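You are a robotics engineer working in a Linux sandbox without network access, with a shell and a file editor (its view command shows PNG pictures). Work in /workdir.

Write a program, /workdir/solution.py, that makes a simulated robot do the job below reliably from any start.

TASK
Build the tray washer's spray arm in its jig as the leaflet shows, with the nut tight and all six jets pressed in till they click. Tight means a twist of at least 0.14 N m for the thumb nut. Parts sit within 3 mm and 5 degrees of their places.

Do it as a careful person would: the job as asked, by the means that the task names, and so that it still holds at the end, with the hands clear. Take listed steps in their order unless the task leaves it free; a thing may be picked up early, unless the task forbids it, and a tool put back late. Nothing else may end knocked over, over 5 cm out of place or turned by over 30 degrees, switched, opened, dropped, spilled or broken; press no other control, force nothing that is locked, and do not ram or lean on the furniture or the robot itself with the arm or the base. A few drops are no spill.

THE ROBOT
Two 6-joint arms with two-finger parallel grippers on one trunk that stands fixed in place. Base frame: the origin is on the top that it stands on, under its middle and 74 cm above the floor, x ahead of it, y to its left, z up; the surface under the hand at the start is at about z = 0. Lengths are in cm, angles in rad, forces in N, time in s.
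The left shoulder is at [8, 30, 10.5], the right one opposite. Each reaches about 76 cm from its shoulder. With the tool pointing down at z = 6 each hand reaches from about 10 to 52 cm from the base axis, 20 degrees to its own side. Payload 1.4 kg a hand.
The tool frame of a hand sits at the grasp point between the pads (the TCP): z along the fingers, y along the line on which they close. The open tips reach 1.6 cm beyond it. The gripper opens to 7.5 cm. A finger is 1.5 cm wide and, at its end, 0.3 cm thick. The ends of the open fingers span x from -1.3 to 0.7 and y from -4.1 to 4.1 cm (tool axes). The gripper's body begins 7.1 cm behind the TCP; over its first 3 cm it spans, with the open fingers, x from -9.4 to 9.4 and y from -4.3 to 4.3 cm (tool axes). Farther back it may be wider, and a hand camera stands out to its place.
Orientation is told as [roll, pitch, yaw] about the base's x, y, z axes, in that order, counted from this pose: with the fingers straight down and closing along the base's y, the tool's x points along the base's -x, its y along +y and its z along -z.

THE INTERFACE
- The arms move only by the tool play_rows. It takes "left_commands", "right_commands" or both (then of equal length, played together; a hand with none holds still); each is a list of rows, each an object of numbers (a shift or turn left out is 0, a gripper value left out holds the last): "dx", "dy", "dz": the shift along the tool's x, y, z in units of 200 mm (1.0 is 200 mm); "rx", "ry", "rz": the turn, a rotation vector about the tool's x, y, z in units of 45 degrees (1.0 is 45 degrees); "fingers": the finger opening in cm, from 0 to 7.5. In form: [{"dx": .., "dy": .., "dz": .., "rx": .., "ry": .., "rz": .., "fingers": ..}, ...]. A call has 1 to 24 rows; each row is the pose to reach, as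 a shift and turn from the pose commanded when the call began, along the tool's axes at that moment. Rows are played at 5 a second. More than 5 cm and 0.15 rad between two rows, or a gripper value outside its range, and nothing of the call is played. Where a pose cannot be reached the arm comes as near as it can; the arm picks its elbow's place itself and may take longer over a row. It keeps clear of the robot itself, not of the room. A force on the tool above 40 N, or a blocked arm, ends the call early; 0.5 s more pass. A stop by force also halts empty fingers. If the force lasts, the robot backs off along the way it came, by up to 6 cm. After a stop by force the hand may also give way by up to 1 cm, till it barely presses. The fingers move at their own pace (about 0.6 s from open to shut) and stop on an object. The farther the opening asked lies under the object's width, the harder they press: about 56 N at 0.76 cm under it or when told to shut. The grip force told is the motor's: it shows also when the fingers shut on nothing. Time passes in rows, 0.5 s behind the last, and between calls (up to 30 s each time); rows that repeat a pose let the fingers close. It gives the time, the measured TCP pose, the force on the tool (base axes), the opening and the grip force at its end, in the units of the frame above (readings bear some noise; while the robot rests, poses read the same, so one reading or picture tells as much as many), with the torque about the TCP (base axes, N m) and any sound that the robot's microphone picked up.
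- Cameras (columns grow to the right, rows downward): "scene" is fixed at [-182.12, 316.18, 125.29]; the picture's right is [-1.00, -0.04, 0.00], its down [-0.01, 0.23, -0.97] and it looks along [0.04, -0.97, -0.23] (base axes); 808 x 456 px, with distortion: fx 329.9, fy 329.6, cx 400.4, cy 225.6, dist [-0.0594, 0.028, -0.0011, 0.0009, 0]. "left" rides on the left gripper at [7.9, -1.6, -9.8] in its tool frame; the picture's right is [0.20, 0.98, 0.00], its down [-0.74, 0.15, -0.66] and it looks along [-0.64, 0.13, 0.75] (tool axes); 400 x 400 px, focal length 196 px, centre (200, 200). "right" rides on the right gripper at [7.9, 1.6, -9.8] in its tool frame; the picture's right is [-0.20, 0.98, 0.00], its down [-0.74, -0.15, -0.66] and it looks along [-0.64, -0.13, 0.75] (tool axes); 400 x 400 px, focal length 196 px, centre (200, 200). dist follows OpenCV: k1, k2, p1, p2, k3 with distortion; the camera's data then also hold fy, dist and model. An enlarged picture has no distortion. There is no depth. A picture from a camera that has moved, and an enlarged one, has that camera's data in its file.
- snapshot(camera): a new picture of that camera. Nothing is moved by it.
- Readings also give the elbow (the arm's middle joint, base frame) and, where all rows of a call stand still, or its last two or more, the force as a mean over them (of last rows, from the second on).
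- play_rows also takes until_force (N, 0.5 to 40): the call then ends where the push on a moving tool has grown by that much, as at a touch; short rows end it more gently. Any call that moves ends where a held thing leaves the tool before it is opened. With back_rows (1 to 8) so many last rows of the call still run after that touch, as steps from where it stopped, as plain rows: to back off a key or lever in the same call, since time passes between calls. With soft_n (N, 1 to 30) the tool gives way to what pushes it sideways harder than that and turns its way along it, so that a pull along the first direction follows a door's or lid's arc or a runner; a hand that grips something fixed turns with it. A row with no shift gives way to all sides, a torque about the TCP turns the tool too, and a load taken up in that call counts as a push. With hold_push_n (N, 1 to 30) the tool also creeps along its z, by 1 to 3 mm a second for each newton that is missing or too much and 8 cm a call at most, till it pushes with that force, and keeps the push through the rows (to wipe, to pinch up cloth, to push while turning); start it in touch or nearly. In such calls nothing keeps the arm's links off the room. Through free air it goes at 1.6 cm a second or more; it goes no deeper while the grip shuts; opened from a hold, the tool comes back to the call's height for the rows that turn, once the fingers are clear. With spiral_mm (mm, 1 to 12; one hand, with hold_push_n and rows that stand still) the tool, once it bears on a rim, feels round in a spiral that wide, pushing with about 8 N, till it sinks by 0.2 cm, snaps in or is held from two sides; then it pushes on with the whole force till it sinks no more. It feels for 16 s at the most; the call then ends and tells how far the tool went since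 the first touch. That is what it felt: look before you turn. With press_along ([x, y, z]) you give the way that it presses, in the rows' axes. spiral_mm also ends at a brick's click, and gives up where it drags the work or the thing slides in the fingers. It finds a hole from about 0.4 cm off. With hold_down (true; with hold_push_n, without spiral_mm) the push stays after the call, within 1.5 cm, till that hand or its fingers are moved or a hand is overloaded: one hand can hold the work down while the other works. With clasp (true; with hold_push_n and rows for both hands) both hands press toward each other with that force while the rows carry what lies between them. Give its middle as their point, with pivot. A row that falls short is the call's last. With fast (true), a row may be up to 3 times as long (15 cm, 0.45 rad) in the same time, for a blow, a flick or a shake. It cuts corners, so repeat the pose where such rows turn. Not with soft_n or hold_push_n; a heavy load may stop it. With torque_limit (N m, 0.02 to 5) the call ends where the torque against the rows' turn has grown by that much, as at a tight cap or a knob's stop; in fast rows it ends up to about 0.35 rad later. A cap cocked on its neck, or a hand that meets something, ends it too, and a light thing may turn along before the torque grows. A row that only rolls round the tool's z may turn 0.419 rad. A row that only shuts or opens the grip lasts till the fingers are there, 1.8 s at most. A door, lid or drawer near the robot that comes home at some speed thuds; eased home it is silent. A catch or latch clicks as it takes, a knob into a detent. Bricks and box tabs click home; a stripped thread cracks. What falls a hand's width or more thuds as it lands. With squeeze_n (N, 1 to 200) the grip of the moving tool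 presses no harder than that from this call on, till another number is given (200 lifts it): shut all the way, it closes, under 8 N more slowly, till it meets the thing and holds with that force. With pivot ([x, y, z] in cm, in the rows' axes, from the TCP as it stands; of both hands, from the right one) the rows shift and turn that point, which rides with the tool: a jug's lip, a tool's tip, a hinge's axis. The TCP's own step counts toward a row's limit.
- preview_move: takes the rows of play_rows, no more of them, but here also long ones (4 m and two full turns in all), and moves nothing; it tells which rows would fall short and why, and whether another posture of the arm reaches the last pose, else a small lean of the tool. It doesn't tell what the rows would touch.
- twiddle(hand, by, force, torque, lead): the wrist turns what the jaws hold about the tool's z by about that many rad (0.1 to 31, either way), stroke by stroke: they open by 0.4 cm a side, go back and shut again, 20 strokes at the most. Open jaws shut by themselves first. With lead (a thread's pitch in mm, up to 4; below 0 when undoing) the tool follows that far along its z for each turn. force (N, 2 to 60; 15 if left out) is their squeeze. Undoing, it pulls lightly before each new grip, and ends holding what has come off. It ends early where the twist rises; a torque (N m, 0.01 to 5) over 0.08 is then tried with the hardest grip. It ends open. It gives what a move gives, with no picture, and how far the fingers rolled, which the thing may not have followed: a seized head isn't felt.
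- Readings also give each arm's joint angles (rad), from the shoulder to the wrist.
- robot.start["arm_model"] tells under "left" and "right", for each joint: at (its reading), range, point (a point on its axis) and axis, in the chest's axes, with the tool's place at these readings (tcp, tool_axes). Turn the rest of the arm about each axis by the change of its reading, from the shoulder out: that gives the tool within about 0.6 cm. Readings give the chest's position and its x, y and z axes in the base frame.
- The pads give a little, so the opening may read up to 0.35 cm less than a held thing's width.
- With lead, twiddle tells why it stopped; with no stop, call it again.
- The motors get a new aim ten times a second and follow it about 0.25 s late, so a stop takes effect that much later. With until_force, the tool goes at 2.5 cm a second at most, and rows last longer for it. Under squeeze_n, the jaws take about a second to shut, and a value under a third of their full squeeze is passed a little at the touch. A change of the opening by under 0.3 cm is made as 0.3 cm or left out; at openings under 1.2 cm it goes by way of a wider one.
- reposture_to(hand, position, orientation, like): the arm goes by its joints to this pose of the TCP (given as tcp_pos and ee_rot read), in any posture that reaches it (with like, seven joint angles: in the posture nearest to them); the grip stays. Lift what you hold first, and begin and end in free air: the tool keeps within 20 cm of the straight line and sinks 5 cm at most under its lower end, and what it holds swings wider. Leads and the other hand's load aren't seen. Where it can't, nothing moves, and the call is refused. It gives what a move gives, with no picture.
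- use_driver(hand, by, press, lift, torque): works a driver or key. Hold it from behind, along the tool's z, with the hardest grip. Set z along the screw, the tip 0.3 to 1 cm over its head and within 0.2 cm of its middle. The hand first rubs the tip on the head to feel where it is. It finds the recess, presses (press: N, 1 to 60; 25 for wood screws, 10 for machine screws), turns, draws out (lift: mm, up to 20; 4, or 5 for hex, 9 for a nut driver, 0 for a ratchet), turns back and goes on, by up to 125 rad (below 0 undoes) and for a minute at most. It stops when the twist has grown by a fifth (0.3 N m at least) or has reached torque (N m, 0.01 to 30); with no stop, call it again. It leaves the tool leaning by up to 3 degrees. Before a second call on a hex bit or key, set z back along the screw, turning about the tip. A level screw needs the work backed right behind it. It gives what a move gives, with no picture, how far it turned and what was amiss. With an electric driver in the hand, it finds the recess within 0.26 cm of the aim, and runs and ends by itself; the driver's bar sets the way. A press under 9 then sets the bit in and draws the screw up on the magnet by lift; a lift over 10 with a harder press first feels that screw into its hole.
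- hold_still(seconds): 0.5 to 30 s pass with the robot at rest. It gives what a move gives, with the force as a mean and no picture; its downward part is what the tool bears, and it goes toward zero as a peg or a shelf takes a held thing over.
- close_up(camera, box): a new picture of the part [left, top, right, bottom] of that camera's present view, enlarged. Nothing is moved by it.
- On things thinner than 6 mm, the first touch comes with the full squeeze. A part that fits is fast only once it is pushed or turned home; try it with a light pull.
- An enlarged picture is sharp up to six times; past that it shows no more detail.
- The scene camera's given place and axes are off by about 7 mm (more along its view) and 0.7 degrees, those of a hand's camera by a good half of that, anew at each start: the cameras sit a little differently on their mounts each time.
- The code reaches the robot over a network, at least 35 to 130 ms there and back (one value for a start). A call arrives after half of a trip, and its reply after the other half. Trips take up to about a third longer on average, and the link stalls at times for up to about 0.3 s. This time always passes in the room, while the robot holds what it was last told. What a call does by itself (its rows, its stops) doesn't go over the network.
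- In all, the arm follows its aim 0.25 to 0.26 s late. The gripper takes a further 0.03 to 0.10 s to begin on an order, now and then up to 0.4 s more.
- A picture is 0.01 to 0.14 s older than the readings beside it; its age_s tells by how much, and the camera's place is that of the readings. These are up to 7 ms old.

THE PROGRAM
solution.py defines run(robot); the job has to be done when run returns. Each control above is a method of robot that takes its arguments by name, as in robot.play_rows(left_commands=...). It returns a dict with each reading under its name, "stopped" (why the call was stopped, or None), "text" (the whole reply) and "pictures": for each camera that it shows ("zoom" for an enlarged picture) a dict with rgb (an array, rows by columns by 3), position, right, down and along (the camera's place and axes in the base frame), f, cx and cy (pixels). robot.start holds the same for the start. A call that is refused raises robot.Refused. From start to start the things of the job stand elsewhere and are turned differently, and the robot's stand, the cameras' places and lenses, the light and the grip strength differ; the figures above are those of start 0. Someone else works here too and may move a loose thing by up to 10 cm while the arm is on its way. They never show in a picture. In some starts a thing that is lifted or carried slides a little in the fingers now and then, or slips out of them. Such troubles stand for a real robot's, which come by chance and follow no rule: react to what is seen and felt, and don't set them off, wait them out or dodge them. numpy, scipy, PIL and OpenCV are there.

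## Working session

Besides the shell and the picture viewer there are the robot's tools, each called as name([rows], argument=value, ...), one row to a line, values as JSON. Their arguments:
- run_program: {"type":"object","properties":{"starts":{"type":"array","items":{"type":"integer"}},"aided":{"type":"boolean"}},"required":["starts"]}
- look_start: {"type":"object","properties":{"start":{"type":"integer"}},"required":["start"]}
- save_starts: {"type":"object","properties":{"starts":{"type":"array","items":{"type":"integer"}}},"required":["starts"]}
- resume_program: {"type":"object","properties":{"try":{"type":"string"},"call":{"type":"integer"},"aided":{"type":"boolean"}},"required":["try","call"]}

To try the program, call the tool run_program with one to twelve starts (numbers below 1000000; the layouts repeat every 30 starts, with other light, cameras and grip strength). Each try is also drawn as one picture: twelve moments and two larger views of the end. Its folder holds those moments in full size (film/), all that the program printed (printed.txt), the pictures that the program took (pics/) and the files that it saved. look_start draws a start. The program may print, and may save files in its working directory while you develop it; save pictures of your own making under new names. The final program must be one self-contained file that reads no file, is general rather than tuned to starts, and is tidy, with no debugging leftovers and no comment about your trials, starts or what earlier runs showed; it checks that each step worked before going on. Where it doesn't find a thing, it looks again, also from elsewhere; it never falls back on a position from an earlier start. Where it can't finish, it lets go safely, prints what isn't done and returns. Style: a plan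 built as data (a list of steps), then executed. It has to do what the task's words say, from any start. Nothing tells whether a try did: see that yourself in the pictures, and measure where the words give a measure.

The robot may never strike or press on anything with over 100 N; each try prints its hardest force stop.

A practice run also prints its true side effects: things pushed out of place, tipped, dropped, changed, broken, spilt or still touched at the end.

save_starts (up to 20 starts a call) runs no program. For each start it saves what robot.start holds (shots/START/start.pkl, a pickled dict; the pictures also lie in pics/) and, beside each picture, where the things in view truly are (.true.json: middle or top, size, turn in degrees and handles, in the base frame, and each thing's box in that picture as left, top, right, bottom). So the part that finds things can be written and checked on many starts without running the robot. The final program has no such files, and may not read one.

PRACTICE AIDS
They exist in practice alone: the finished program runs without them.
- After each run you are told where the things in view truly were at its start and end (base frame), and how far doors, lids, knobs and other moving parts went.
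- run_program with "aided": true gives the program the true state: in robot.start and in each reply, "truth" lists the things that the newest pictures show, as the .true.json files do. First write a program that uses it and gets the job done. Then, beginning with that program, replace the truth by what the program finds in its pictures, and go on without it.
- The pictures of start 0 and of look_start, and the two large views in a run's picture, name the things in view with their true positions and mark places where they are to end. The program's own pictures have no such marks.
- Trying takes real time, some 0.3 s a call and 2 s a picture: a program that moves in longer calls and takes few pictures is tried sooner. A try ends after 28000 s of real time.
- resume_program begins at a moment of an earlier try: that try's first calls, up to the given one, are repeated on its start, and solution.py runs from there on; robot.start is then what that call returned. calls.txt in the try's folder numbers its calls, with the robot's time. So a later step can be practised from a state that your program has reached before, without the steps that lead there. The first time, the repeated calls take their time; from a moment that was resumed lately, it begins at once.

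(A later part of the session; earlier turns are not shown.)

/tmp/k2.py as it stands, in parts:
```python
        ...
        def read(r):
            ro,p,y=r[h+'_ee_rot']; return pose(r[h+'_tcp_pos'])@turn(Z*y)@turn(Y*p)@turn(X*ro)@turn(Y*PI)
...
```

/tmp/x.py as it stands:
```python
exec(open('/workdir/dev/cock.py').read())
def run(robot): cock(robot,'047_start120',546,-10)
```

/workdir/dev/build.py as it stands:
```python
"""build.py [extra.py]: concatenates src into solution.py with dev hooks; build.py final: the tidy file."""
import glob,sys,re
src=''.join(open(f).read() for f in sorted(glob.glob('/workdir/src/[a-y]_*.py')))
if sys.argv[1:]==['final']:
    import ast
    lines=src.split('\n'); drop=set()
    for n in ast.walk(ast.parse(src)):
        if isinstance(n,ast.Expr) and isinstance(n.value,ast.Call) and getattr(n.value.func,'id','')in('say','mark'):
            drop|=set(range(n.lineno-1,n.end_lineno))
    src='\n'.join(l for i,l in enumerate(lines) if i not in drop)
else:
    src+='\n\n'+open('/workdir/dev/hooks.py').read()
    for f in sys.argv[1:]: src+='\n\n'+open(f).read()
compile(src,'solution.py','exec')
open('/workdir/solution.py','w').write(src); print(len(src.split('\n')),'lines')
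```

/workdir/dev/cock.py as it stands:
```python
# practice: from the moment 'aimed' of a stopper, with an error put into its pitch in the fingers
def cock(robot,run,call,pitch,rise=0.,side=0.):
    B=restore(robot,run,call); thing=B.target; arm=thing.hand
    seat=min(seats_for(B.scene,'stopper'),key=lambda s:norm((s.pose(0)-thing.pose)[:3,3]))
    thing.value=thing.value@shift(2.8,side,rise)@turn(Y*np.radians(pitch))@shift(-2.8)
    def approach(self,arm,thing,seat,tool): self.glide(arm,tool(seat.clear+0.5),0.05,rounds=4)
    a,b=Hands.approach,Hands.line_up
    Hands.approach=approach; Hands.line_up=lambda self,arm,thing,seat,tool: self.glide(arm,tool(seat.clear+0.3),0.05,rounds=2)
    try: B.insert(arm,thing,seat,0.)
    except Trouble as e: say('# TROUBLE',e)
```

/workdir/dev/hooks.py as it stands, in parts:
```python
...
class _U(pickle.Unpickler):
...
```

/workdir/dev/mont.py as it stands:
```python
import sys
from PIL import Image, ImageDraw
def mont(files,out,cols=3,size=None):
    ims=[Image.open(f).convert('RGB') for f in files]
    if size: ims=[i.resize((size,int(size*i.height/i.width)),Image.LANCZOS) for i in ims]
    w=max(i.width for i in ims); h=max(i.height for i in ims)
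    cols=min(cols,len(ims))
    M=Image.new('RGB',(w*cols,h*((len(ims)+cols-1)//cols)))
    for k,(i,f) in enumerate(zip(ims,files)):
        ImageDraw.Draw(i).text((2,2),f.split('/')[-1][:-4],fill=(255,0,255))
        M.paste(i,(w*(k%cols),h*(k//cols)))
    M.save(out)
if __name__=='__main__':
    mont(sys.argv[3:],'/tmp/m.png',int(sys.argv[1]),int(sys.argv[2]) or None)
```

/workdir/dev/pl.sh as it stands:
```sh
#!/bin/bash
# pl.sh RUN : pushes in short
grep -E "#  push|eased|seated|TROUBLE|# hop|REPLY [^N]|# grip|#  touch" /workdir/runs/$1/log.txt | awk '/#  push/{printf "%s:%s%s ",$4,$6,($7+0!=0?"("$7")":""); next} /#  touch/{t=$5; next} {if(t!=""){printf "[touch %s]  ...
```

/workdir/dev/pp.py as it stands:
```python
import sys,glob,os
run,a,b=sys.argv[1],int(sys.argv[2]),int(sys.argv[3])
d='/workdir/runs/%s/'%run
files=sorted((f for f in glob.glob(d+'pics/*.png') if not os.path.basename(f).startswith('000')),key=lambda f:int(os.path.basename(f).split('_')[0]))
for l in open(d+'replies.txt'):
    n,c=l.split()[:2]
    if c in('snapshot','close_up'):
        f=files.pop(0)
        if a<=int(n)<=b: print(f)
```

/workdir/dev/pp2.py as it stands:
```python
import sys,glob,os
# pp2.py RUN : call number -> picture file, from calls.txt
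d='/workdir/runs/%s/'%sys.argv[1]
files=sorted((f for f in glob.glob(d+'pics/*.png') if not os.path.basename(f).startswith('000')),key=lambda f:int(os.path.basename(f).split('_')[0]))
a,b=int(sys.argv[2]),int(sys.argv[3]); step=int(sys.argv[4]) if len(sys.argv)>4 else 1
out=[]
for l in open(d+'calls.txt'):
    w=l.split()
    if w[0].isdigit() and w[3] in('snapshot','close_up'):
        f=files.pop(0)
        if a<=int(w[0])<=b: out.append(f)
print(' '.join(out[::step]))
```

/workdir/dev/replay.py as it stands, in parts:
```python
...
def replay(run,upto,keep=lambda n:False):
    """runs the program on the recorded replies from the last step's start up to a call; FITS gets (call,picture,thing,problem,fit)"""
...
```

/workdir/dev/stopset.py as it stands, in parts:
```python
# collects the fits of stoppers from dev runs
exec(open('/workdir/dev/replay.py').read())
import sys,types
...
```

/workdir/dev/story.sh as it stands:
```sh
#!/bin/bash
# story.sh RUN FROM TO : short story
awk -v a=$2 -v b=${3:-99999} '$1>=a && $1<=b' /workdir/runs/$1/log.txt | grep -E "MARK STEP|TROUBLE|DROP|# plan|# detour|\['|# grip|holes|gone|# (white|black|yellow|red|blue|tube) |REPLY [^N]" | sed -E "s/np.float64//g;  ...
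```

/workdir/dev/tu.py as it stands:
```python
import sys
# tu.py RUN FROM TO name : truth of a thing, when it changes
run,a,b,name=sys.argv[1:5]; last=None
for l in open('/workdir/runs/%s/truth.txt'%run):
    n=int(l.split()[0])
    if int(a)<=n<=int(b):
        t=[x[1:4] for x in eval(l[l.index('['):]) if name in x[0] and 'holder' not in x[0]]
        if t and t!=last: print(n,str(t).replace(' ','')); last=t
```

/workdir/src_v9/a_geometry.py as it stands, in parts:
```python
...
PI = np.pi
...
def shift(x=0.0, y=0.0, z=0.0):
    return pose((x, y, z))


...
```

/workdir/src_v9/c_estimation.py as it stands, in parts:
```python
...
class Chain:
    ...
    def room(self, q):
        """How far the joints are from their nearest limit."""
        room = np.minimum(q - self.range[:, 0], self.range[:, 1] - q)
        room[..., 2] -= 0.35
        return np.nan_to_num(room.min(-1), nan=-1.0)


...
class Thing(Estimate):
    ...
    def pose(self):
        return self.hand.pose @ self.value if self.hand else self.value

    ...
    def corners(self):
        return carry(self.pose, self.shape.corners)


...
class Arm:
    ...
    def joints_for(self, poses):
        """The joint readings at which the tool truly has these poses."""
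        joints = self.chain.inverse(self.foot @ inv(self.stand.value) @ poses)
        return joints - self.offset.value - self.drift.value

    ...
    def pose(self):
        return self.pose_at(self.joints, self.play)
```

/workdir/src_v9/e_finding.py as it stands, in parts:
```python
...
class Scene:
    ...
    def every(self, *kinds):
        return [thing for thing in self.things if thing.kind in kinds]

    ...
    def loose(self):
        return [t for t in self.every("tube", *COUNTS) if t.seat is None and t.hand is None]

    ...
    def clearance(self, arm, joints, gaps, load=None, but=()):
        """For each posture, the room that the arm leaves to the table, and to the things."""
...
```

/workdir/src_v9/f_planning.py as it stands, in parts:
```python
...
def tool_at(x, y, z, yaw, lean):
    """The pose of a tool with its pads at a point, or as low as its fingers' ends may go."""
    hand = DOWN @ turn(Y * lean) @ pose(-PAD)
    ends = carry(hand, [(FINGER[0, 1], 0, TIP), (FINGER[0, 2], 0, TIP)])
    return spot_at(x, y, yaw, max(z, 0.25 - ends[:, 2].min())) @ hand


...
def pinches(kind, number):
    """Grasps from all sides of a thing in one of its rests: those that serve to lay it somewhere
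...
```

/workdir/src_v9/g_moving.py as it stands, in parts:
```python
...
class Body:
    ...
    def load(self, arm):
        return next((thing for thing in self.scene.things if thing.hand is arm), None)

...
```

resume_program(try="047_start120", call=546, aided=true)

```text
start 120: the program ran to its end; ended at 777 s after 33 calls; force stops 1, the hardest at 40 N; side effects: none; picture: runs/049_start120/film.png
truly, at the start (base frame, cm): spray tube middle [11.8, 1.8, 1.3], turned 87.0 degrees; end stopper middle [51.2, 44.3, 1.0], turned 132.0 degrees; end stopper middle [38.3, -16.0, 1.0], turned 174.0 degrees; thumb nut middle [44.9, -27.0, 0.8], turned 40.0 degrees; blue jet middle [38.9, 29.6, 1.0], turned -179.0 degrees; blue jet middle [35.2, 45.2, 1.0], turned -163.0 degrees; blue jet middle [34.9, 39.1, 1.0], turned -56.0 degrees; red jet middle [45.9, 37.0, 1.1], turned -100.0 degrees; jet holder middle [27.5, 40.0, 1.2], turned -90.0 degrees; leaflet middle [59.7, -0.3, 13.3], turned -91.0 degrees
truly, at the end (base frame, cm): spray tube middle [32.5, 8.9, 5.1], turned 90.0 degrees; end stopper middle [32.5, 26.1, 5.1], turned 90.0 degrees; blue jet middle [38.9, 29.6, 1.0], turned -179.0 degrees; blue jet middle [18.7, 44.3, 1.0], turned -99.0 degrees; blue jet middle [35.2, 45.2, 1.0], turned -163.0 degrees; red jet middle [16.6, 31.7, 1.1], turned 68.0 degrees; red jet middle [45.9, 37.0, 1.1], turned -100.0 degrees; jet holder middle [27.5, 40.0, 1.2], turned -90.0 degrees; leaflet middle [59.7, -0.3, 13.3], turned -91.0 degrees
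```

```bash
cd /workdir && bash dev/pl.sh 049_start120; sed -i "s/546,4)/546,-10)/" /tmp/x.py && python dev/build.py /tmp/x.py
```

```text
8:2.41 10:2.34 12:2.29 14:2.11 16:2.01 18:1.91 20:1.83 22:1.69(0.06) 24:1.37(-0.06) 24:1.07(-0.06) 24:1.02(-0.06) 26:1.03(0.11) 28:-0.75(-0.11) 28:-1.00(-0.11) [touch 2.61]  REPLY stopped in row 2 (left hand): the force on the tool passed its 
28:-0.00(-0.11)  # eased -0.00 [ 0.3 1.4 -1.5]
 # seated [-0.07 -0.01 0.02 -0.01 0. -0. ]
2618 lines
```

resume_program(try="047_start120", call=546, aided=true)

```text
start 120: the program ran to its end; ended at 777 s after 32 calls; force stops 0; side effects: none; picture: runs/050_start120/film.png
truly, at the start (base frame, cm): spray tube middle [11.8, 1.8, 1.3], turned 87.0 degrees; end stopper middle [51.2, 44.3, 1.0], turned 132.0 degrees; end stopper middle [38.3, -16.0, 1.0], turned 174.0 degrees; thumb nut middle [44.9, -27.0, 0.8], turned 40.0 degrees; blue jet middle [38.9, 29.6, 1.0], turned -179.0 degrees; blue jet middle [35.2, 45.2, 1.0], turned -163.0 degrees; blue jet middle [34.9, 39.1, 1.0], turned -56.0 degrees; red jet middle [45.9, 37.0, 1.1], turned -100.0 degrees; jet holder middle [27.5, 40.0, 1.2], turned -90.0 degrees; leaflet middle [59.7, -0.3, 13.3], turned -91.0 degrees
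truly, at the end (base frame, cm): spray tube middle [32.5, 9.0, 5.1], turned 90.0 degrees; end stopper middle [32.5, 26.2, 5.1], turned 90.0 degrees; blue jet middle [38.9, 29.6, 1.0], turned -179.0 degrees; blue jet middle [18.7, 44.3, 1.0], turned -99.0 degrees; blue jet middle [35.2, 45.2, 1.0], turned -163.0 degrees; red jet middle [16.6, 31.7, 1.1], turned 68.0 degrees; red jet middle [45.9, 37.0, 1.1], turned -100.0 degrees; jet holder middle [27.5, 40.0, 1.2], turned -90.0 degrees; leaflet middle [59.7, -0.3, 13.3], turned -91.0 degrees
```

```bash
cd /workdir && bash dev/pl.sh 050_start120
```

```text
6:2.71 8:2.61 10:2.52 12:2.47 14:2.35 16:1.89 16:1.77 18:1.67 20:1.46 22:-0.09(0.06) 22:-0.58(0.06) 22:-0.66(0.06) 24:-0.70(0.06) 26:-0.75(0.06) 28:-0.80(0.06) [touch 2.79]  # eased -0.19 [-1.2 2.3 -1. ]
 # seated [-0.05 -0.02 0.02 -0. 0. 0. ]
```

```bash
cd /workdir && rm -f /tmp/s?.pkl; bash dev/story.sh 047_start93 960 1130 | head -70; python dev/tu.py 047_start93 0 1300 "blue jet" | cut -c1-170 | head -40
```

```text
973 grip blue jet 2.18 2.33 [0.08 -0.06 0.03 -0. -0. -0. ]
994 plan blue jet 0 [36.28 26.19 0.96] home 0.75 direct 0.75
1011 grip blue jet 1.79 1.91 [-0.12 0.05 -0.05 0. 0. -0. ]
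1045 REPLY None ['heard: snap']
1050 MARK STEP 12 press a blue jet in
1056 ['blue jet0 0.91 0', 'blue jet0 0.50 180', 'blue jet2 0.28 14', 'blue jet2 0.24 105']
1056 plan blue jet 0 [66.65 23.28 0.96] home 0.75 direct inf
1056 detour 4.29 ('left', ([41.2, -1.6]), (0.93), (1.91))
1059 T 'the blue jet does not lie as expected')
1064 ['blue jet1 0.00 0']
1064 T 'the blue jet is not where it seemed to be')
1067 ['blue jet0 0.94 300', 'blue jet2 0.54 59', 'blue jet2 0.53 0', 'blue jet0 0.52 150']
1067 blue [72.8 20.8 1. ] 0.99 blue jet 0.94
1072 ['blue jet0 0.88 315', 'blue jet0 0.81 135', 'blue jet2 0.47 0', 'blue jet2 0.42 45']
1076 ['blue jet0 0.94 315', 'blue jet0 0.54 150', 'blue jet0 0.37 0', 'blue jet2 0.31 0']
1076 plan blue jet 0 [73.26 21.11 0.96] home 0.75 direct inf
1076 detour inf None
1076 T 'no hand can take the blue jet')
1076 plan blue jet 0 [73.26 21.11 0.96] home 0.75 direct inf
1076 detour inf None
1076 T 'no hand can take the blue jet')
1076 plan blue jet 0 [73.26 21.11 0.96] home 0.75 direct inf
1076 detour inf None
1076 T 'no hand can take the blue jet')
1076 plan blue jet 0 [73.26 21.11 0.96] home 0.75 direct inf
1076 detour inf None
1076 T 'no hand can take the blue jet')
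1076 plan blue jet 0 [73.26 21.11 0.96] home 0.75 direct inf
1076 detour inf None
1076 T 'no hand can take the blue jet')
1076 plan blue jet 0 [73.26 21.11 0.96] home 0.75 direct inf
1076 detour inf None
1076 T 'no hand can take the blue jet')
1076 plan blue jet 0 [73.26 21.11 0.96] home 0.75 direct inf
1076 detour inf None
1076 T 'no hand can take the blue jet')
1076 plan blue jet 0 [73.26 21.11 0.96] home 0.75 direct inf
1076 detour inf None
1076 T 'no hand can take the blue jet')
1076 plan blue jet 0 [73.26 21.11 0.96] home 0.75 direct inf
1076 detour inf None
1076 T 'no hand can take the blue jet')
1076 plan blue jet 0 [73.26 21.11 0.96] home 0.75 direct inf
1076 detour inf None
1076 T 'no hand can take the blue jet')
1076 plan blue jet 0 [73.26 21.11 0.96] home 0.75 direct inf
1076 detour inf None
1076 T 'no hand can take the blue jet')
1076 plan blue jet 0 [73.26 21.11 0.96] home 0.75 direct inf
1076 detour inf None
1076 T 'no hand can take the blue jet')
1076 plan blue jet 0 [73.26 21.11 0.96] home 0.75 direct inf
1076 detour inf None
1076 T 'no hand can take the blue jet')
1 [[[40.4,42.7,1.0],30.0,90],[[61.5,33.4,1.0],-97.0,90],[[43.5,20.6,2.2],-99.0,90],[[66.7,23.4,1.0],-4.0,90]]
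8 [[[40.4,42.7,1.0],30.0,90],[[43.5,20.6,2.2],-99.0,90]]
12 [[[40.4,42.7,1.0],30.0,90],[[61.5,33.4,1.0],-97.0,90],[[43.5,20.6,2.2],-99.0,90],[[66.7,23.4,1.0],-4.0,90]]
14 [[[40.4,42.7,1.0],30.0,90]]
18 [[[40.4,42.7,1.0],30.0,90],[[61.5,33.4,1.0],-97.0,90],[[43.5,20.6,2.2],-99.0,90],[[66.7,23.4,1.0],-4.0,90]]
22 [[[40.4,42.7,1.0],30.0,90],[[61.5,33.4,1.0],-97.0,90]]
24 [[[40.4,42.7,1.0],30.0,90]]
38 [[[40.4,42.7,1.0],30.0,90],[[61.5,33.4,1.0],-97.0,90]]
40 [[[40.4,42.7,1.0],30.0,90],[[61.5,33.4,1.0],-97.0,90],[[43.5,20.6,2.2],-99.0,90]]
42 [[[40.4,42.7,1.0],30.0,90]]
44 [[[40.4,42.7,1.0],30.0,90],[[61.5,33.4,1.0],-97.0,90],[[43.5,20.6,2.2],-99.0,90]]
46 [[[40.4,42.7,1.0],30.0,90],[[43.5,20.6,2.2],-99.0,90],[[66.7,23.4,1.0],-4.0,90]]
48 [[[40.4,42.7,1.0],30.0,90]]
58 [[[40.4,42.7,1.0],30.0,90],[[61.5,33.4,1.0],-97.0,90],[[43.5,20.6,2.2],-99.0,90]]
69 [[[40.4,42.7,1.0],30.0,90],[[61.5,33.4,1.0],-97.0,90],[[43.5,20.6,2.2],-10.0,90]]
70 [[[40.4,42.7,1.0],30.0,90],[[61.5,33.4,1.0],-97.0,90],[[43.4,20.6,5.2],-20.0,90]]
71 [[[40.4,42.7,1.0],30.0,90],[[61.5,33.4,1.0],-97.0,90],[[30.9,22.7,5.6],164.0,82]]
72 [[[40.4,42.7,1.0],30.0,90],[[61.5,33.4,1.0],-97.0,90],[[30.3,20.8,4.7],-173.0,90]]
73 [[[40.4,42.7,1.0],30.0,90],[[61.5,33.4,1.0],-97.0,90],[[29.8,20.8,4.4],158.0,90]]
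74 [[[40.4,42.7,1.0],30.0,90],[[61.5,33.4,1.0],-97.0,90],[[30.0,20.9,4.2],162.0,90]]
75 [[[40.4,42.7,1.0],30.0,90],[[61.5,33.4,1.0],-97.0,90],[[30.0,20.9,4.0],164.0,90]]
76 [[[40.4,42.7,1.0],30.0,90],[[61.5,33.4,1.0],-97.0,90],[[30.0,20.9,3.7],158.0,90]]
77 [[[40.4,42.7,1.0],30.0,90],[[61.5,33.4,1.0],-97.0,90],[[30.2,20.8,3.4],165.0,90]]
78 [[[40.4,42.7,1.0],30.0,90],[[61.5,33.4,1.0],-97.0,90],[[29.9,20.8,3.1],164.0,90]]
79 [[[40.4,42.7,1.0],30.0,90],[[61.5,33.4,1.0],-97.0,90],[[29.9,20.8,2.7],159.0,90]]
80 [[[40.4,42.7,1.0],30.0,90],[[61.5,33.4,1.0],-97.0,90],[[30.0,20.8,2.4],166.0,90]]
81 [[[40.4,42.7,1.0],30.0,90],[[61.5,33.4,1.0],-97.0,90],[[30.0,20.9,2.2],165.0,90]]
82 [[[40.4,42.7,1.0],30.0,90],[[61.5,33.4,1.0],-97.0,90],[[30.0,20.9,1.9],166.0,90]]
83 [[[40.4,42.7,1.0],30.0,90],[[61.5,33.4,1.0],-97.0,90],[[29.9,20.9,1.6],167.0,90]]
84 [[[40.4,42.7,1.0],30.0,90],[[61.5,33.4,1.0],-97.0,90],[[30.0,20.9,1.3],167.0,90]]
85 [[[40.4,42.7,1.0],30.0,90],[[61.5,33.4,1.0],-97.0,90],[[30.0,20.9,1.0],167.0,90]]
86 [[[40.4,42.7,1.0],30.0,90],[[61.5,33.4,1.0],-97.0,90],[[30.0,20.9,1.0],172.0,90]]
87 [[[40.4,42.7,1.0],30.0,90],[[61.5,33.4,1.0],-97.0,90],[[30.0,20.8,1.0],175.0,90]]
88 [[[40.4,42.7,1.0],30.0,90],[[61.5,33.4,1.0],-97.0,90],[[30.0,20.8,1.0],179.0,90]]
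89 [[[40.4,42.7,1.0],30.0,90],[[61.5,33.4,1.0],-97.0,90],[[30.0,20.7,1.0],165.0,90]]
90 [[[40.4,42.7,1.0],30.0,90],[[61.5,33.4,1.0],-97.0,90],[[29.4,20.7,1.0],-180.0,90]]
91 [[[40.4,42.7,1.0],30.0,90],[[61.5,33.4,1.0],-97.0,90],[[29.2,20.7,0.9],-180.0,90]]
163 [[[40.4,42.7,1.0],30.0,90],[[61.5,33.4,1.0],-97.0,90],[[29.2,20.7,0.9],-180.0,90],[[66.7,23.4,1.0],-4.0,90]]
205 [[[29.2,20.7,0.9],-180.0,90]]
207 [[[29.2,20.7,0.9],-180.0,90],[[66.7,23.4,1.0],-4.0,90]]
```

```bash
cd /workdir && python dev/tu.py 047_start93 1050 1080 "blue jet" | cut -c1-170 | head; grep -E "^(1057|1058|1059) " runs/047_start93/replies.txt | cut -c1-60; grep -E "^105[0-9] " runs/047_start93/calls.txt; python dev/mont.py 4 380 $(python dev/pp.py 047_start93 1054 1076)
```

```text
1050 [[[40.3,15.5,6.9],164.0,0],[[29.0,4.2,6.9],109.0,0],[[43.8,19.0,6.9],46.0,0],[[66.7,23.4,1.0],-4.0,90]]
1057 [[[40.3,15.5,6.9],164.0,0],[[29.0,4.2,6.9],109.0,0],[[43.8,19.0,6.9],46.0,0],[[73.3,21.1,1.0],41.0,90]]
1057 play_rows {'left_commands': 22} clock: 1279.3 | left_tc
1058 play_rows {'left_commands': 4} clock: 1280.7 | left_tcp
1059 close_up {'camera': 'left', 'box': [168, 91, 240, 163]}
1050 1256.2 s close_up
1051 1261.6 s play_rows
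1052 1264.8 s play_rows
1053 1269.8 s play_rows
1054 1272.3 s play_rows
1055 1272.6 s snapshot
1056 1272.7 s close_up
1057 1279.3 s play_rows
1058 1280.7 s play_rows
1059 1280.8 s close_up
```

View /tmp/m.png

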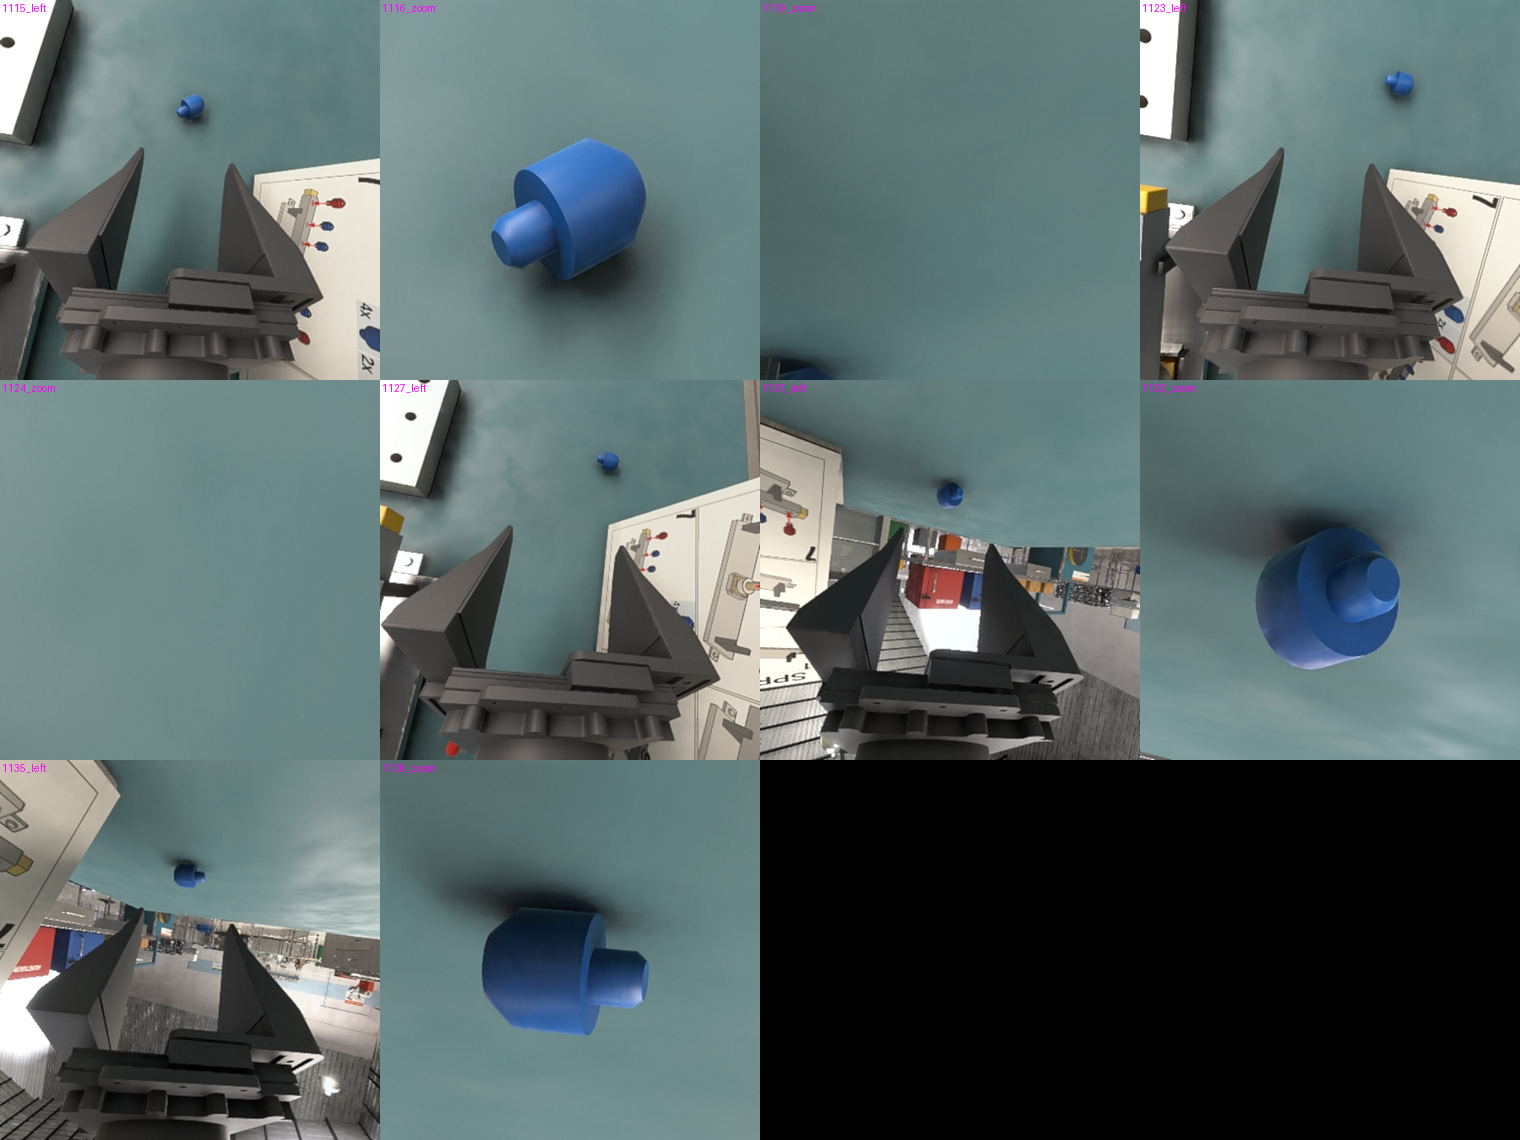

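```bash
cd /workdir && cat > /tmp/r2.py <<'E'
exec(open('/workdir/dev/replay.py').read())
B=replay('047_start93',1076)
arm=B.arms[0]; t=[t for t in B.scene.loose() if t.kind=='blue jet'][0]; print(t.middle,t.setbacks,[ (x.kind,x.pose[:3,3].round(1),x.corners.min(0).round(1),x.corners.max(0).round(1)) for x in B.scene.every('leaflet')])
for lean in (0,.2,.4,.6,.7,.8,-.2,-.4,-.6,-.75,-.85):
    best=[]
    for yaw in (0,PI):
        r=np.arange(40,80,.5); T=np.array([tool_at(8+x,30,.95,yaw,lean) for x in r]); j=arm.joints_for(T); ok=arm.chain.room(j)>0.04
        T2=shift(z=3.5)@T; ok2=ok&(arm.chain.room(arm.joints_for(T2))>0.04)
        best.append((r[ok].max(initial=0),r[ok2].max(initial=0), B.scene.clearance(arm,j[ok][-1:],2.6)[0].round(2) if ok.any() else None))
    print(lean,best)
plain=pinches('blue jet',0)[0]; T=t.pose@np.array([g.tool for g in plain]); j=arm.joints_for(T); room=arm.chain.room(j); print(len(plain),np.sort(room[np.isfinite(room)])[-8:])
ok=room>0; print(B.scene.clearance(arm,j[ok],2.6,but=[t]) if ok.any() else None)
pickle.dump(B.scene,open('/tmp/sc93.pkl','wb'))
E
python /tmp/r2.py 2>&1 | tail -22; sed -n '/^class Chain/,/^class Belief/p' src/c_estimation.py
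```

```text
Stopped, as no hand can take the blue jet. Not done: press a blue jet in; press a red jet in; press a red jet in; take the hands clear
[73.26 21.11  0.96] 13 [('leaflet', array([59.8, -7.4,  0.2]), array([ 38.2, -29.1,   0.2]), array([81.5, 14.3, 26.8]))]
0 [(np.float64(45.5), np.float64(43.5), array([0.4])), (np.float64(0.0), np.float64(0.0), None)]
0.2 [(np.float64(0.0), np.float64(0.0), None), (np.float64(0.0), np.float64(0.0), None)]
0.4 [(np.float64(0.0), np.float64(0.0), None), (np.float64(0.0), np.float64(0.0), None)]
0.6 [(np.float64(0.0), np.float64(0.0), None), (np.float64(0.0), np.float64(0.0), None)]
0.7 [(np.float64(0.0), np.float64(0.0), None), (np.float64(0.0), np.float64(0.0), None)]
0.8 [(np.float64(0.0), np.float64(0.0), None), (np.float64(0.0), np.float64(0.0), None)]
-0.2 [(np.float64(50.0), np.float64(49.0), array([0.26])), (np.float64(0.0), np.float64(0.0), None)]
-0.4 [(np.float64(55.5), np.float64(54.0), array([0.25])), (np.float64(0.0), np.float64(0.0), None)]
-0.6 [(np.float64(60.5), np.float64(59.5), array([0.25])), (np.float64(0.0), np.float64(0.0), None)]
-0.75 [(np.float64(64.5), np.float64(63.5), array([0.25])), (np.float64(0.0), np.float64(0.0), None)]
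-0.85 [(np.float64(67.0), np.float64(66.0), array([0.25])), (np.float64(0.0), np.float64(0.0), None)]
2542 [-0.58 -0.58 -0.46 -0.46 -0.45 -0.45 -0.45 -0.45]
None
class Chain:
    """The kinematics of an arm, for one posture or many at once."""

    USED = [0, 1, 3, 4, 5, 6]
    STIFFNESS = np.array([8000, 8000, 8000, 1000, 1000, 1000])      # of the motors, in N cm / rad

    def __init__(self, model, chest):
        self.at, self.range, point, axis = (np.array(model[key], float)[self.USED]
                                            for key in ("at", "range", "point", "axis"))
        self.point, self.axis = carry(chest, point), unit(axis) @ chest[:3, :3].T
        self.tool = chest @ pose(model["tcp"], squared(np.array(model["tool_axes"]).T))
        self.wrist = self.point[5] + self.axis[5] * (self.axis[5] @ (self.point[4] - self.point[5]))
        self.wrist_in_tool = inv(self.tool) @ np.r_[self.wrist, 1]

    def hinge(self, joint, angles):
        T = np.zeros(np.shape(angles) + (4, 4))
        T[..., :3, :3] = rotations(self.axis[joint], angles)
        T[..., :3, 3] = self.point[joint] - T[..., :3, :3] @ self.point[joint]
        T[..., 3, 3] = 1
        return T

    def links(self, q):
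        hinges = [self.hinge(j, q[..., j] - self.at[j]) for j in range(6)]
        return list(itertools.accumulate(hinges, np.matmul))

    def forward(self, q):
        return self.links(q)[-1] @ self.tool

    def inverse(self, T):
        """The joint angles with the elbow up; nan where the arm is too short."""
        point, axis, across = self.point, self.axis, self.axis[1]
        x0, z0 = self.tool[:3, 0], self.tool[:3, 2]
        wrist = (T @ self.wrist_in_tool)[..., :3]
        base = angle_about(axis[0], self.wrist - point[0], wrist - point[0])
        T = self.hinge(0, -base) @ T
        x, z, wrist = T[..., :3, 0], T[..., :3, 2], (T @ self.wrist_in_tool)[..., :3]
        sign = np.sign(across @ np.cross(axis[4], z0))
        side = np.arcsin(np.clip(sign * z @ across, -1, 1)) - np.arcsin(sign * z0 @ across)
        pitch = angle_about(across, rotations(axis[4], side) @ z0, z)
        reach = wrist + rotations(across, pitch) @ (point[3] - self.wrist) - point[1]
        upper, lower = point[2] - point[1], point[3] - point[2]
        cosine = (np.sum(reach ** 2, -1) - upper @ upper - lower @ lower) / (
            2 * norm(upper) * norm(lower))
        elbow = np.arccos(np.where(abs(cosine) < 1, cosine, np.nan))
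        elbow = elbow - angle_about(across, upper, lower)
        shoulder = angle_about(across, upper + rotations(across, elbow) @ lower, reach)
        back = rotations(axis[4], -side) @ rotations(across, -pitch)
        roll = angle_about(axis[5], x0, (back @ x[..., None])[..., 0])
        return self.at + np.stack([base, shoulder, elbow, pitch - shoulder - elbow, side, roll], -1)

    def lead(self, q, force):
        """How far the motors' aims must lead the joints for the pads to push with a force."""
        tools = self.forward(q[..., None, :] + 1e-4 * np.eye(7, 6, -1))
        work = (tools @ np.r_[PAD, 1])[..., :3] @ force
        return (work[..., 1:] - work[..., :1]) / 1e-4 / self.STIFFNESS

    def room(self, q):
        """How far the joints are from their nearest limit."""
        room = np.minimum(q - self.range[:, 0], self.range[:, 1] - q)
        room[..., 2] -= 0.35
        return np.nan_to_num(room.min(-1), nan=-1.0)


class Estimate:
    """A pose, or six joint errors, with a block in the belief's covariance."""

    def __init__(self, belief, value, spread):
        self.belief, self.value = belief, value
        self.index = len(belief.covariance) + np.arange(6)
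        belief.covariance = np.pad(belief.covariance, (0, 6))
        belief.estimates.append(self)
        self.loosen(spread)

    def correct(self, step):
        self.value = self.value + step if self.value.ndim == 1 else self.value @ nudge(step)

    def loosen(self, spread, axes=np.eye(3)):
        """Adds doubt: standard deviations along and about these axes."""
        root = np.kron(np.eye(2), axes) * spread
        self.belief.covariance[np.ix_(self.index, self.index)] += root @ root.T

    def fade(self, kept):
        """Keeps only a part of each error."""
        self.belief.covariance[self.index] *= np.reshape(kept, (-1, 1))
        self.belief.covariance[:, self.index] *= kept


class Belief:
```

```bash
cd /workdir && cat > /tmp/r3.py <<'E'
exec(open('/workdir/dev/lib2.py').read())
S=_U(open('/tmp/sc93.pkl','rb')).load(); arm=S.arms[0]
print(arm.chain.range)
for lean in (-.75,-.85,-.9):
    r=np.arange(60,72,1.); T=np.array([tool_at(8+x,30,.95,0,lean) for x in r]); j=arm.joints_for(T); j2=arm.joints_for(shift(z=3.5)@T)
    print(lean,'cam z',(T[0]@arm.mount.value)[2,3].round(2)); print(np.c_[r,j[:,1:4],arm.chain.room(j),arm.chain.room(j2)].round(2)[2:10])
t=[t for t in S.loose() if t.kind=='blue jet'][0]
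LEANS=LEANS+(-.85,); pinches.cache_clear()
plain=pinches('blue jet',0)[0]; T=t.pose@np.array([g.tool for g in plain]); j=arm.joints_for(T); room=np.minimum(arm.chain.room(j),arm.chain.room(arm.joints_for(shift(z=3.5)@T))); print(len(plain),np.sort(room[np.isfinite(room)])[-8:])
k=room.argmax(); print(j[k],S.clearance(arm,j[[k]],2.6,but=[t]),plain[k].cost,plain[k].width)
E
python /tmp/r3.py
```

```text
[[-2.58  3.02]
 [-1.54  2.06]
 [ 0.03  3.05]
 [-1.54  1.54]
 [ 0.03  3.11]
 [-2.06  2.06]]
-0.75 cam z 3.86
[[62.    1.    0.9   0.45  0.51  0.38]
 [63.    1.07  0.77  0.51  0.38  0.22]
 [64.    1.15  0.6   0.59  0.21 -1.  ]
 [65.     nan   nan   nan -1.   -1.  ]
 [66.     nan   nan   nan -1.   -1.  ]
 [67.     nan   nan   nan -1.   -1.  ]
 [68.     nan   nan   nan -1.   -1.  ]
 [69.     nan   nan   nan -1.   -1.  ]]
-0.85 cam z 2.62
[[62.    0.9   1.14  0.2   0.75  0.66]
 [63.    0.95  1.04  0.25  0.66  0.56]
 [64.    1.01  0.94  0.3   0.56  0.45]
 [65.    1.07  0.82  0.35  0.44  0.31]
 [66.    1.15  0.67  0.42  0.29  0.09]
 [67.    1.27  0.43  0.54  0.04 -1.  ]
 [68.     nan   nan   nan -1.   -1.  ]
 [69.     nan   nan   nan -1.   -1.  ]]
-0.9 cam z 1.99
[[62.    0.87  1.23  0.09  0.85  0.77]
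 [63.    0.91  1.15  0.13  0.76  0.68]
 [64.    0.96  1.06  0.17  0.67  0.59]
 [65.    1.02  0.96  0.22  0.57  0.47]
 [66.    1.08  0.84  0.28  0.45  0.34]
 [67.    1.15  0.69  0.35  0.31  0.14]
 [68.    1.26  0.47  0.46  0.09 -1.  ]
 [69.     nan   nan   nan -1.   -1.  ]]
2852 [0.13 0.18 0.19 0.19 0.2  0.24 0.25 0.25]
[0.16 1.09 0.78 0.37 1.65 0.04] (array([0.25]), array([3.19])) 2.3847319942725926 2.461713680712749
```

```bash
cd /workdir && for r in 93 123 153 183; do a=$(grep "MARK STEP 7 " runs/047_start$r/log.txt | cut -d' ' -f1); b=$(grep "MARK STEP 9 " runs/047_start$r/log.txt | cut -d' ' -f1); echo == $r; awk -v a=$a -v b=$b '$1>=a && $1<=b' runs/047_start$r/log.txt | grep -E "seats|# plan|detour|TROUBLE|# grip" | sed -E "s/np.float64//g; s/ +/ /g; s/([0-9]\.[0-9]{2})[0-9]+/\1/g" | cut -c1-100; done; awk '$1>=560 {c=substr($4,1,1); printf "%s%s", ($1%50==0?" "$1":":""), c}' runs/046_start93/calls.txt; echo
```

```text
== 93
606 # seats [1.18 0.76] [0. 0.]
609 # plan stopper 0 [-1.3 13.17 0.94] home 0.76 direct inf
609 # detour 3.64 ('left', array([13.2, 9.6]), (0.68), (4.80))
620 # grip stopper 4.70 4.80 [ 0.01 -0.01 -0.01 -0. -0. 0. ]
643 # seats [1.18 0.76] [0. 0.]
643 # plan stopper 0 [13.12 10.43 0.94] home 0.76 direct 0.76
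655 # grip stopper 2.50 2.56 [-0.08 -0.07 -0.06 0. 0. 0. ]
704 # seats [1.18] [0]
710 # plan stopper 0 [72.61 27.69 0.94] home 1.18 direct inf
710 # detour 6.28 ('left', array([49.6, 48.8]), (2.59), (5.07))
722 # grip stopper 4.74 5.08 [-0.01 -0.06 -0.06 0. -0. -0. ]
747 # seats [1.18] [0]
747 # plan stopper 0 [50.25 48.3 0.94] home 1.18 direct 1.18
756 # grip stopper 2.53 2.56 [-0.07 -0.11 -0.03 0. 0. 0. ]
807 # seats [0.79 0.79 0.75 0.75] [0. 0. 0. 0.]
807 # plan blue jet 0 [29.25 20.69 0.96] home 0.75 direct 0.79
== 123
408 # seats [1.18 0.76] [0. 0.]
413 # plan stopper 0 [-2. 12.64 0.94] home 0.76 direct inf
413 # detour 3.63 ('left', array([13.2, 9.6]), (0.68), (4.80))
421 # grip stopper 4.70 4.80 [-0.06 -0.07 0.01 0. -0.01 -0.01]
443 # seats [1.18 0.76] [0. 0.]
443 # plan stopper 0 [13.22 10.4 0.94] home 0.76 direct 0.76
456 # grip stopper 2.51 2.56 [-0.04 -0.06 0.04 -0. 0. 0. ]
504 # seats [1.17] [0]
510 # plan stopper 0 [71.87 27.53 0.94] home 1.17 direct inf
510 # detour 6.30 ('left', array([49.6, 48.8]), (2.59), (5.07))
524 # grip stopper 4.82 5.08 [-0.03 0.02 0.09 0. 0. -0. ]
550 # seats [1.17] [0]
550 # plan stopper 0 [49.99 48.38 0.94] home 1.17 direct 1.17
562 # grip stopper 2.51 2.56 [-0.05 -0.05 -0.05 0.01 -0. -0. ]
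609 # seats [0.74 0.74 0.75 0.75] [0. 0. 0. 0.]
609 # plan blue jet 0 [29.76 20.7 0.96] home 0.74 direct 0.74
== 153
415 # seats [1.18 0.76] [0. 0.]
421 # plan stopper 0 [-1.48 12.86 0.94] home 0.76 direct inf
421 # detour 3.63 ('left', array([13.2, 9.6]), (0.68), (4.80))
431 # grip stopper 4.70 4.80 [ 0.01 0.08 -0.05 -0.01 -0. -0. ]
454 # seats [1.18 0.76] [0. 0.]
454 # plan stopper 0 [13.18 10.38 0.94] home 0.76 direct 0.76
467 # grip stopper 2.50 2.56 [-0.14 0.04 -0.04 -0. -0. -0. ]
519 # seats [1.18] [0]
526 # plan stopper 0 [72.41 27.54 0.94] home 1.18 direct inf
526 # detour 6.30 ('left', array([49.6, 48.8]), (2.59), (5.07))
541 # grip stopper 4.78 5.08 [-0.08 0.15 -0.04 -0. 0. 0. ]
567 # seats [1.18] [0]
567 # plan stopper 0 [50.31 48.31 0.94] home 1.18 direct 1.18
580 # grip stopper 2.50 2.56 [-0.08 0.04 0.07 0. -0. -0. ]
625 # seats [0.77 0.77 0.75 0.75] [0. 0. 0. 0.]
625 # plan blue jet 0 [29.6 20.72 0.96] home 0.75 direct 0.77
== 183
412 # seats [1.18 0.76] [0. 0.]
418 # plan stopper 0 [-1.65 12.9 0.93] home 0.76 direct inf
418 # detour 3.63 ('left', array([13.2, 9.6]), (0.68), (4.80))
427 # grip stopper 4.71 4.80 [ 0.01 -0.03 -0.05 -0.01 -0. -0.01]
450 # seats [1.18 0.76] [0. 0.]
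450 # plan stopper 0 [13.09 10.41 0.94] home 0.76 direct 0.76
466 # grip stopper 2.52 2.56 [ 0.09 -0.02 0.01 0. 0. -0. ]
515 # seats [1.18] [0]
520 # plan stopper 0 [72.41 27.98 0.93] home 1.18 direct inf
520 # detour 6.39 ('left', array([49.6, 48.8]), (2.59), (5.07))
534 # grip stopper 5.02 5.08 [ 0.01 -0.06 -0. 0. -0. -0. ]
562 # seats [1.18] [0]
562 # plan stopper 0 [49.42 48.8 0.95] home 1.18 direct 1.18
574 # grip stopper 2.52 2.56 [ 0.06 -0.06 -0.02 -0. -0. -0. ]
617 # seats [0.77 0.77 0.74 0.74] [0. 0. 0. 0.]
617 # plan blue jet 0 [29.94 20.72 0.95] home 0.74 direct 0.77
pppcscppcppcppcppcpppppppppppppppppppppp 600:ppcpppppscpscpcpppppcppcppppppppppppppppppppppscps 650:cpcpcpcppppppppppppppppppppppppscpscppcpcpcppppppp 700:ppppppppppppppppppscppppscppppcpppcpcppppppppppppp 750:ppppppppppscpscppcpcppppcpppppppppppppppppppppppsc 800:ppppscpppppcppcppppcppppppppppppppppppppppppppscps 850:cppcppcppppcpppppppppppppppppppppppscppppscpppppcp 900:pcpcppppppppppppppppppppppppscpscppcpppcppppcppppp 950:pppppppppppppppppppppscppppscpppppcppcpcpppppppppp 1000:pppppppppppppscpscppcpcpcppppppppppppppppppppppscp 1050:ppppscppppcpppppcppcppppppppppppppppppppppppscpscp 1100:pcpcpcppppppppppppppppppppppscppppscppppcppcpcpppp 1150:ppppppppppppppppppppppscpscppcpcpcpppppppppppppppp 1200:pppppppp
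```

```bash
cd /workdir && python dev/mont.py 8 190 $(python dev/pp2.py 046_start93 600 900 | cut -d' ' -f1-48)
```

```text
(no output)
```

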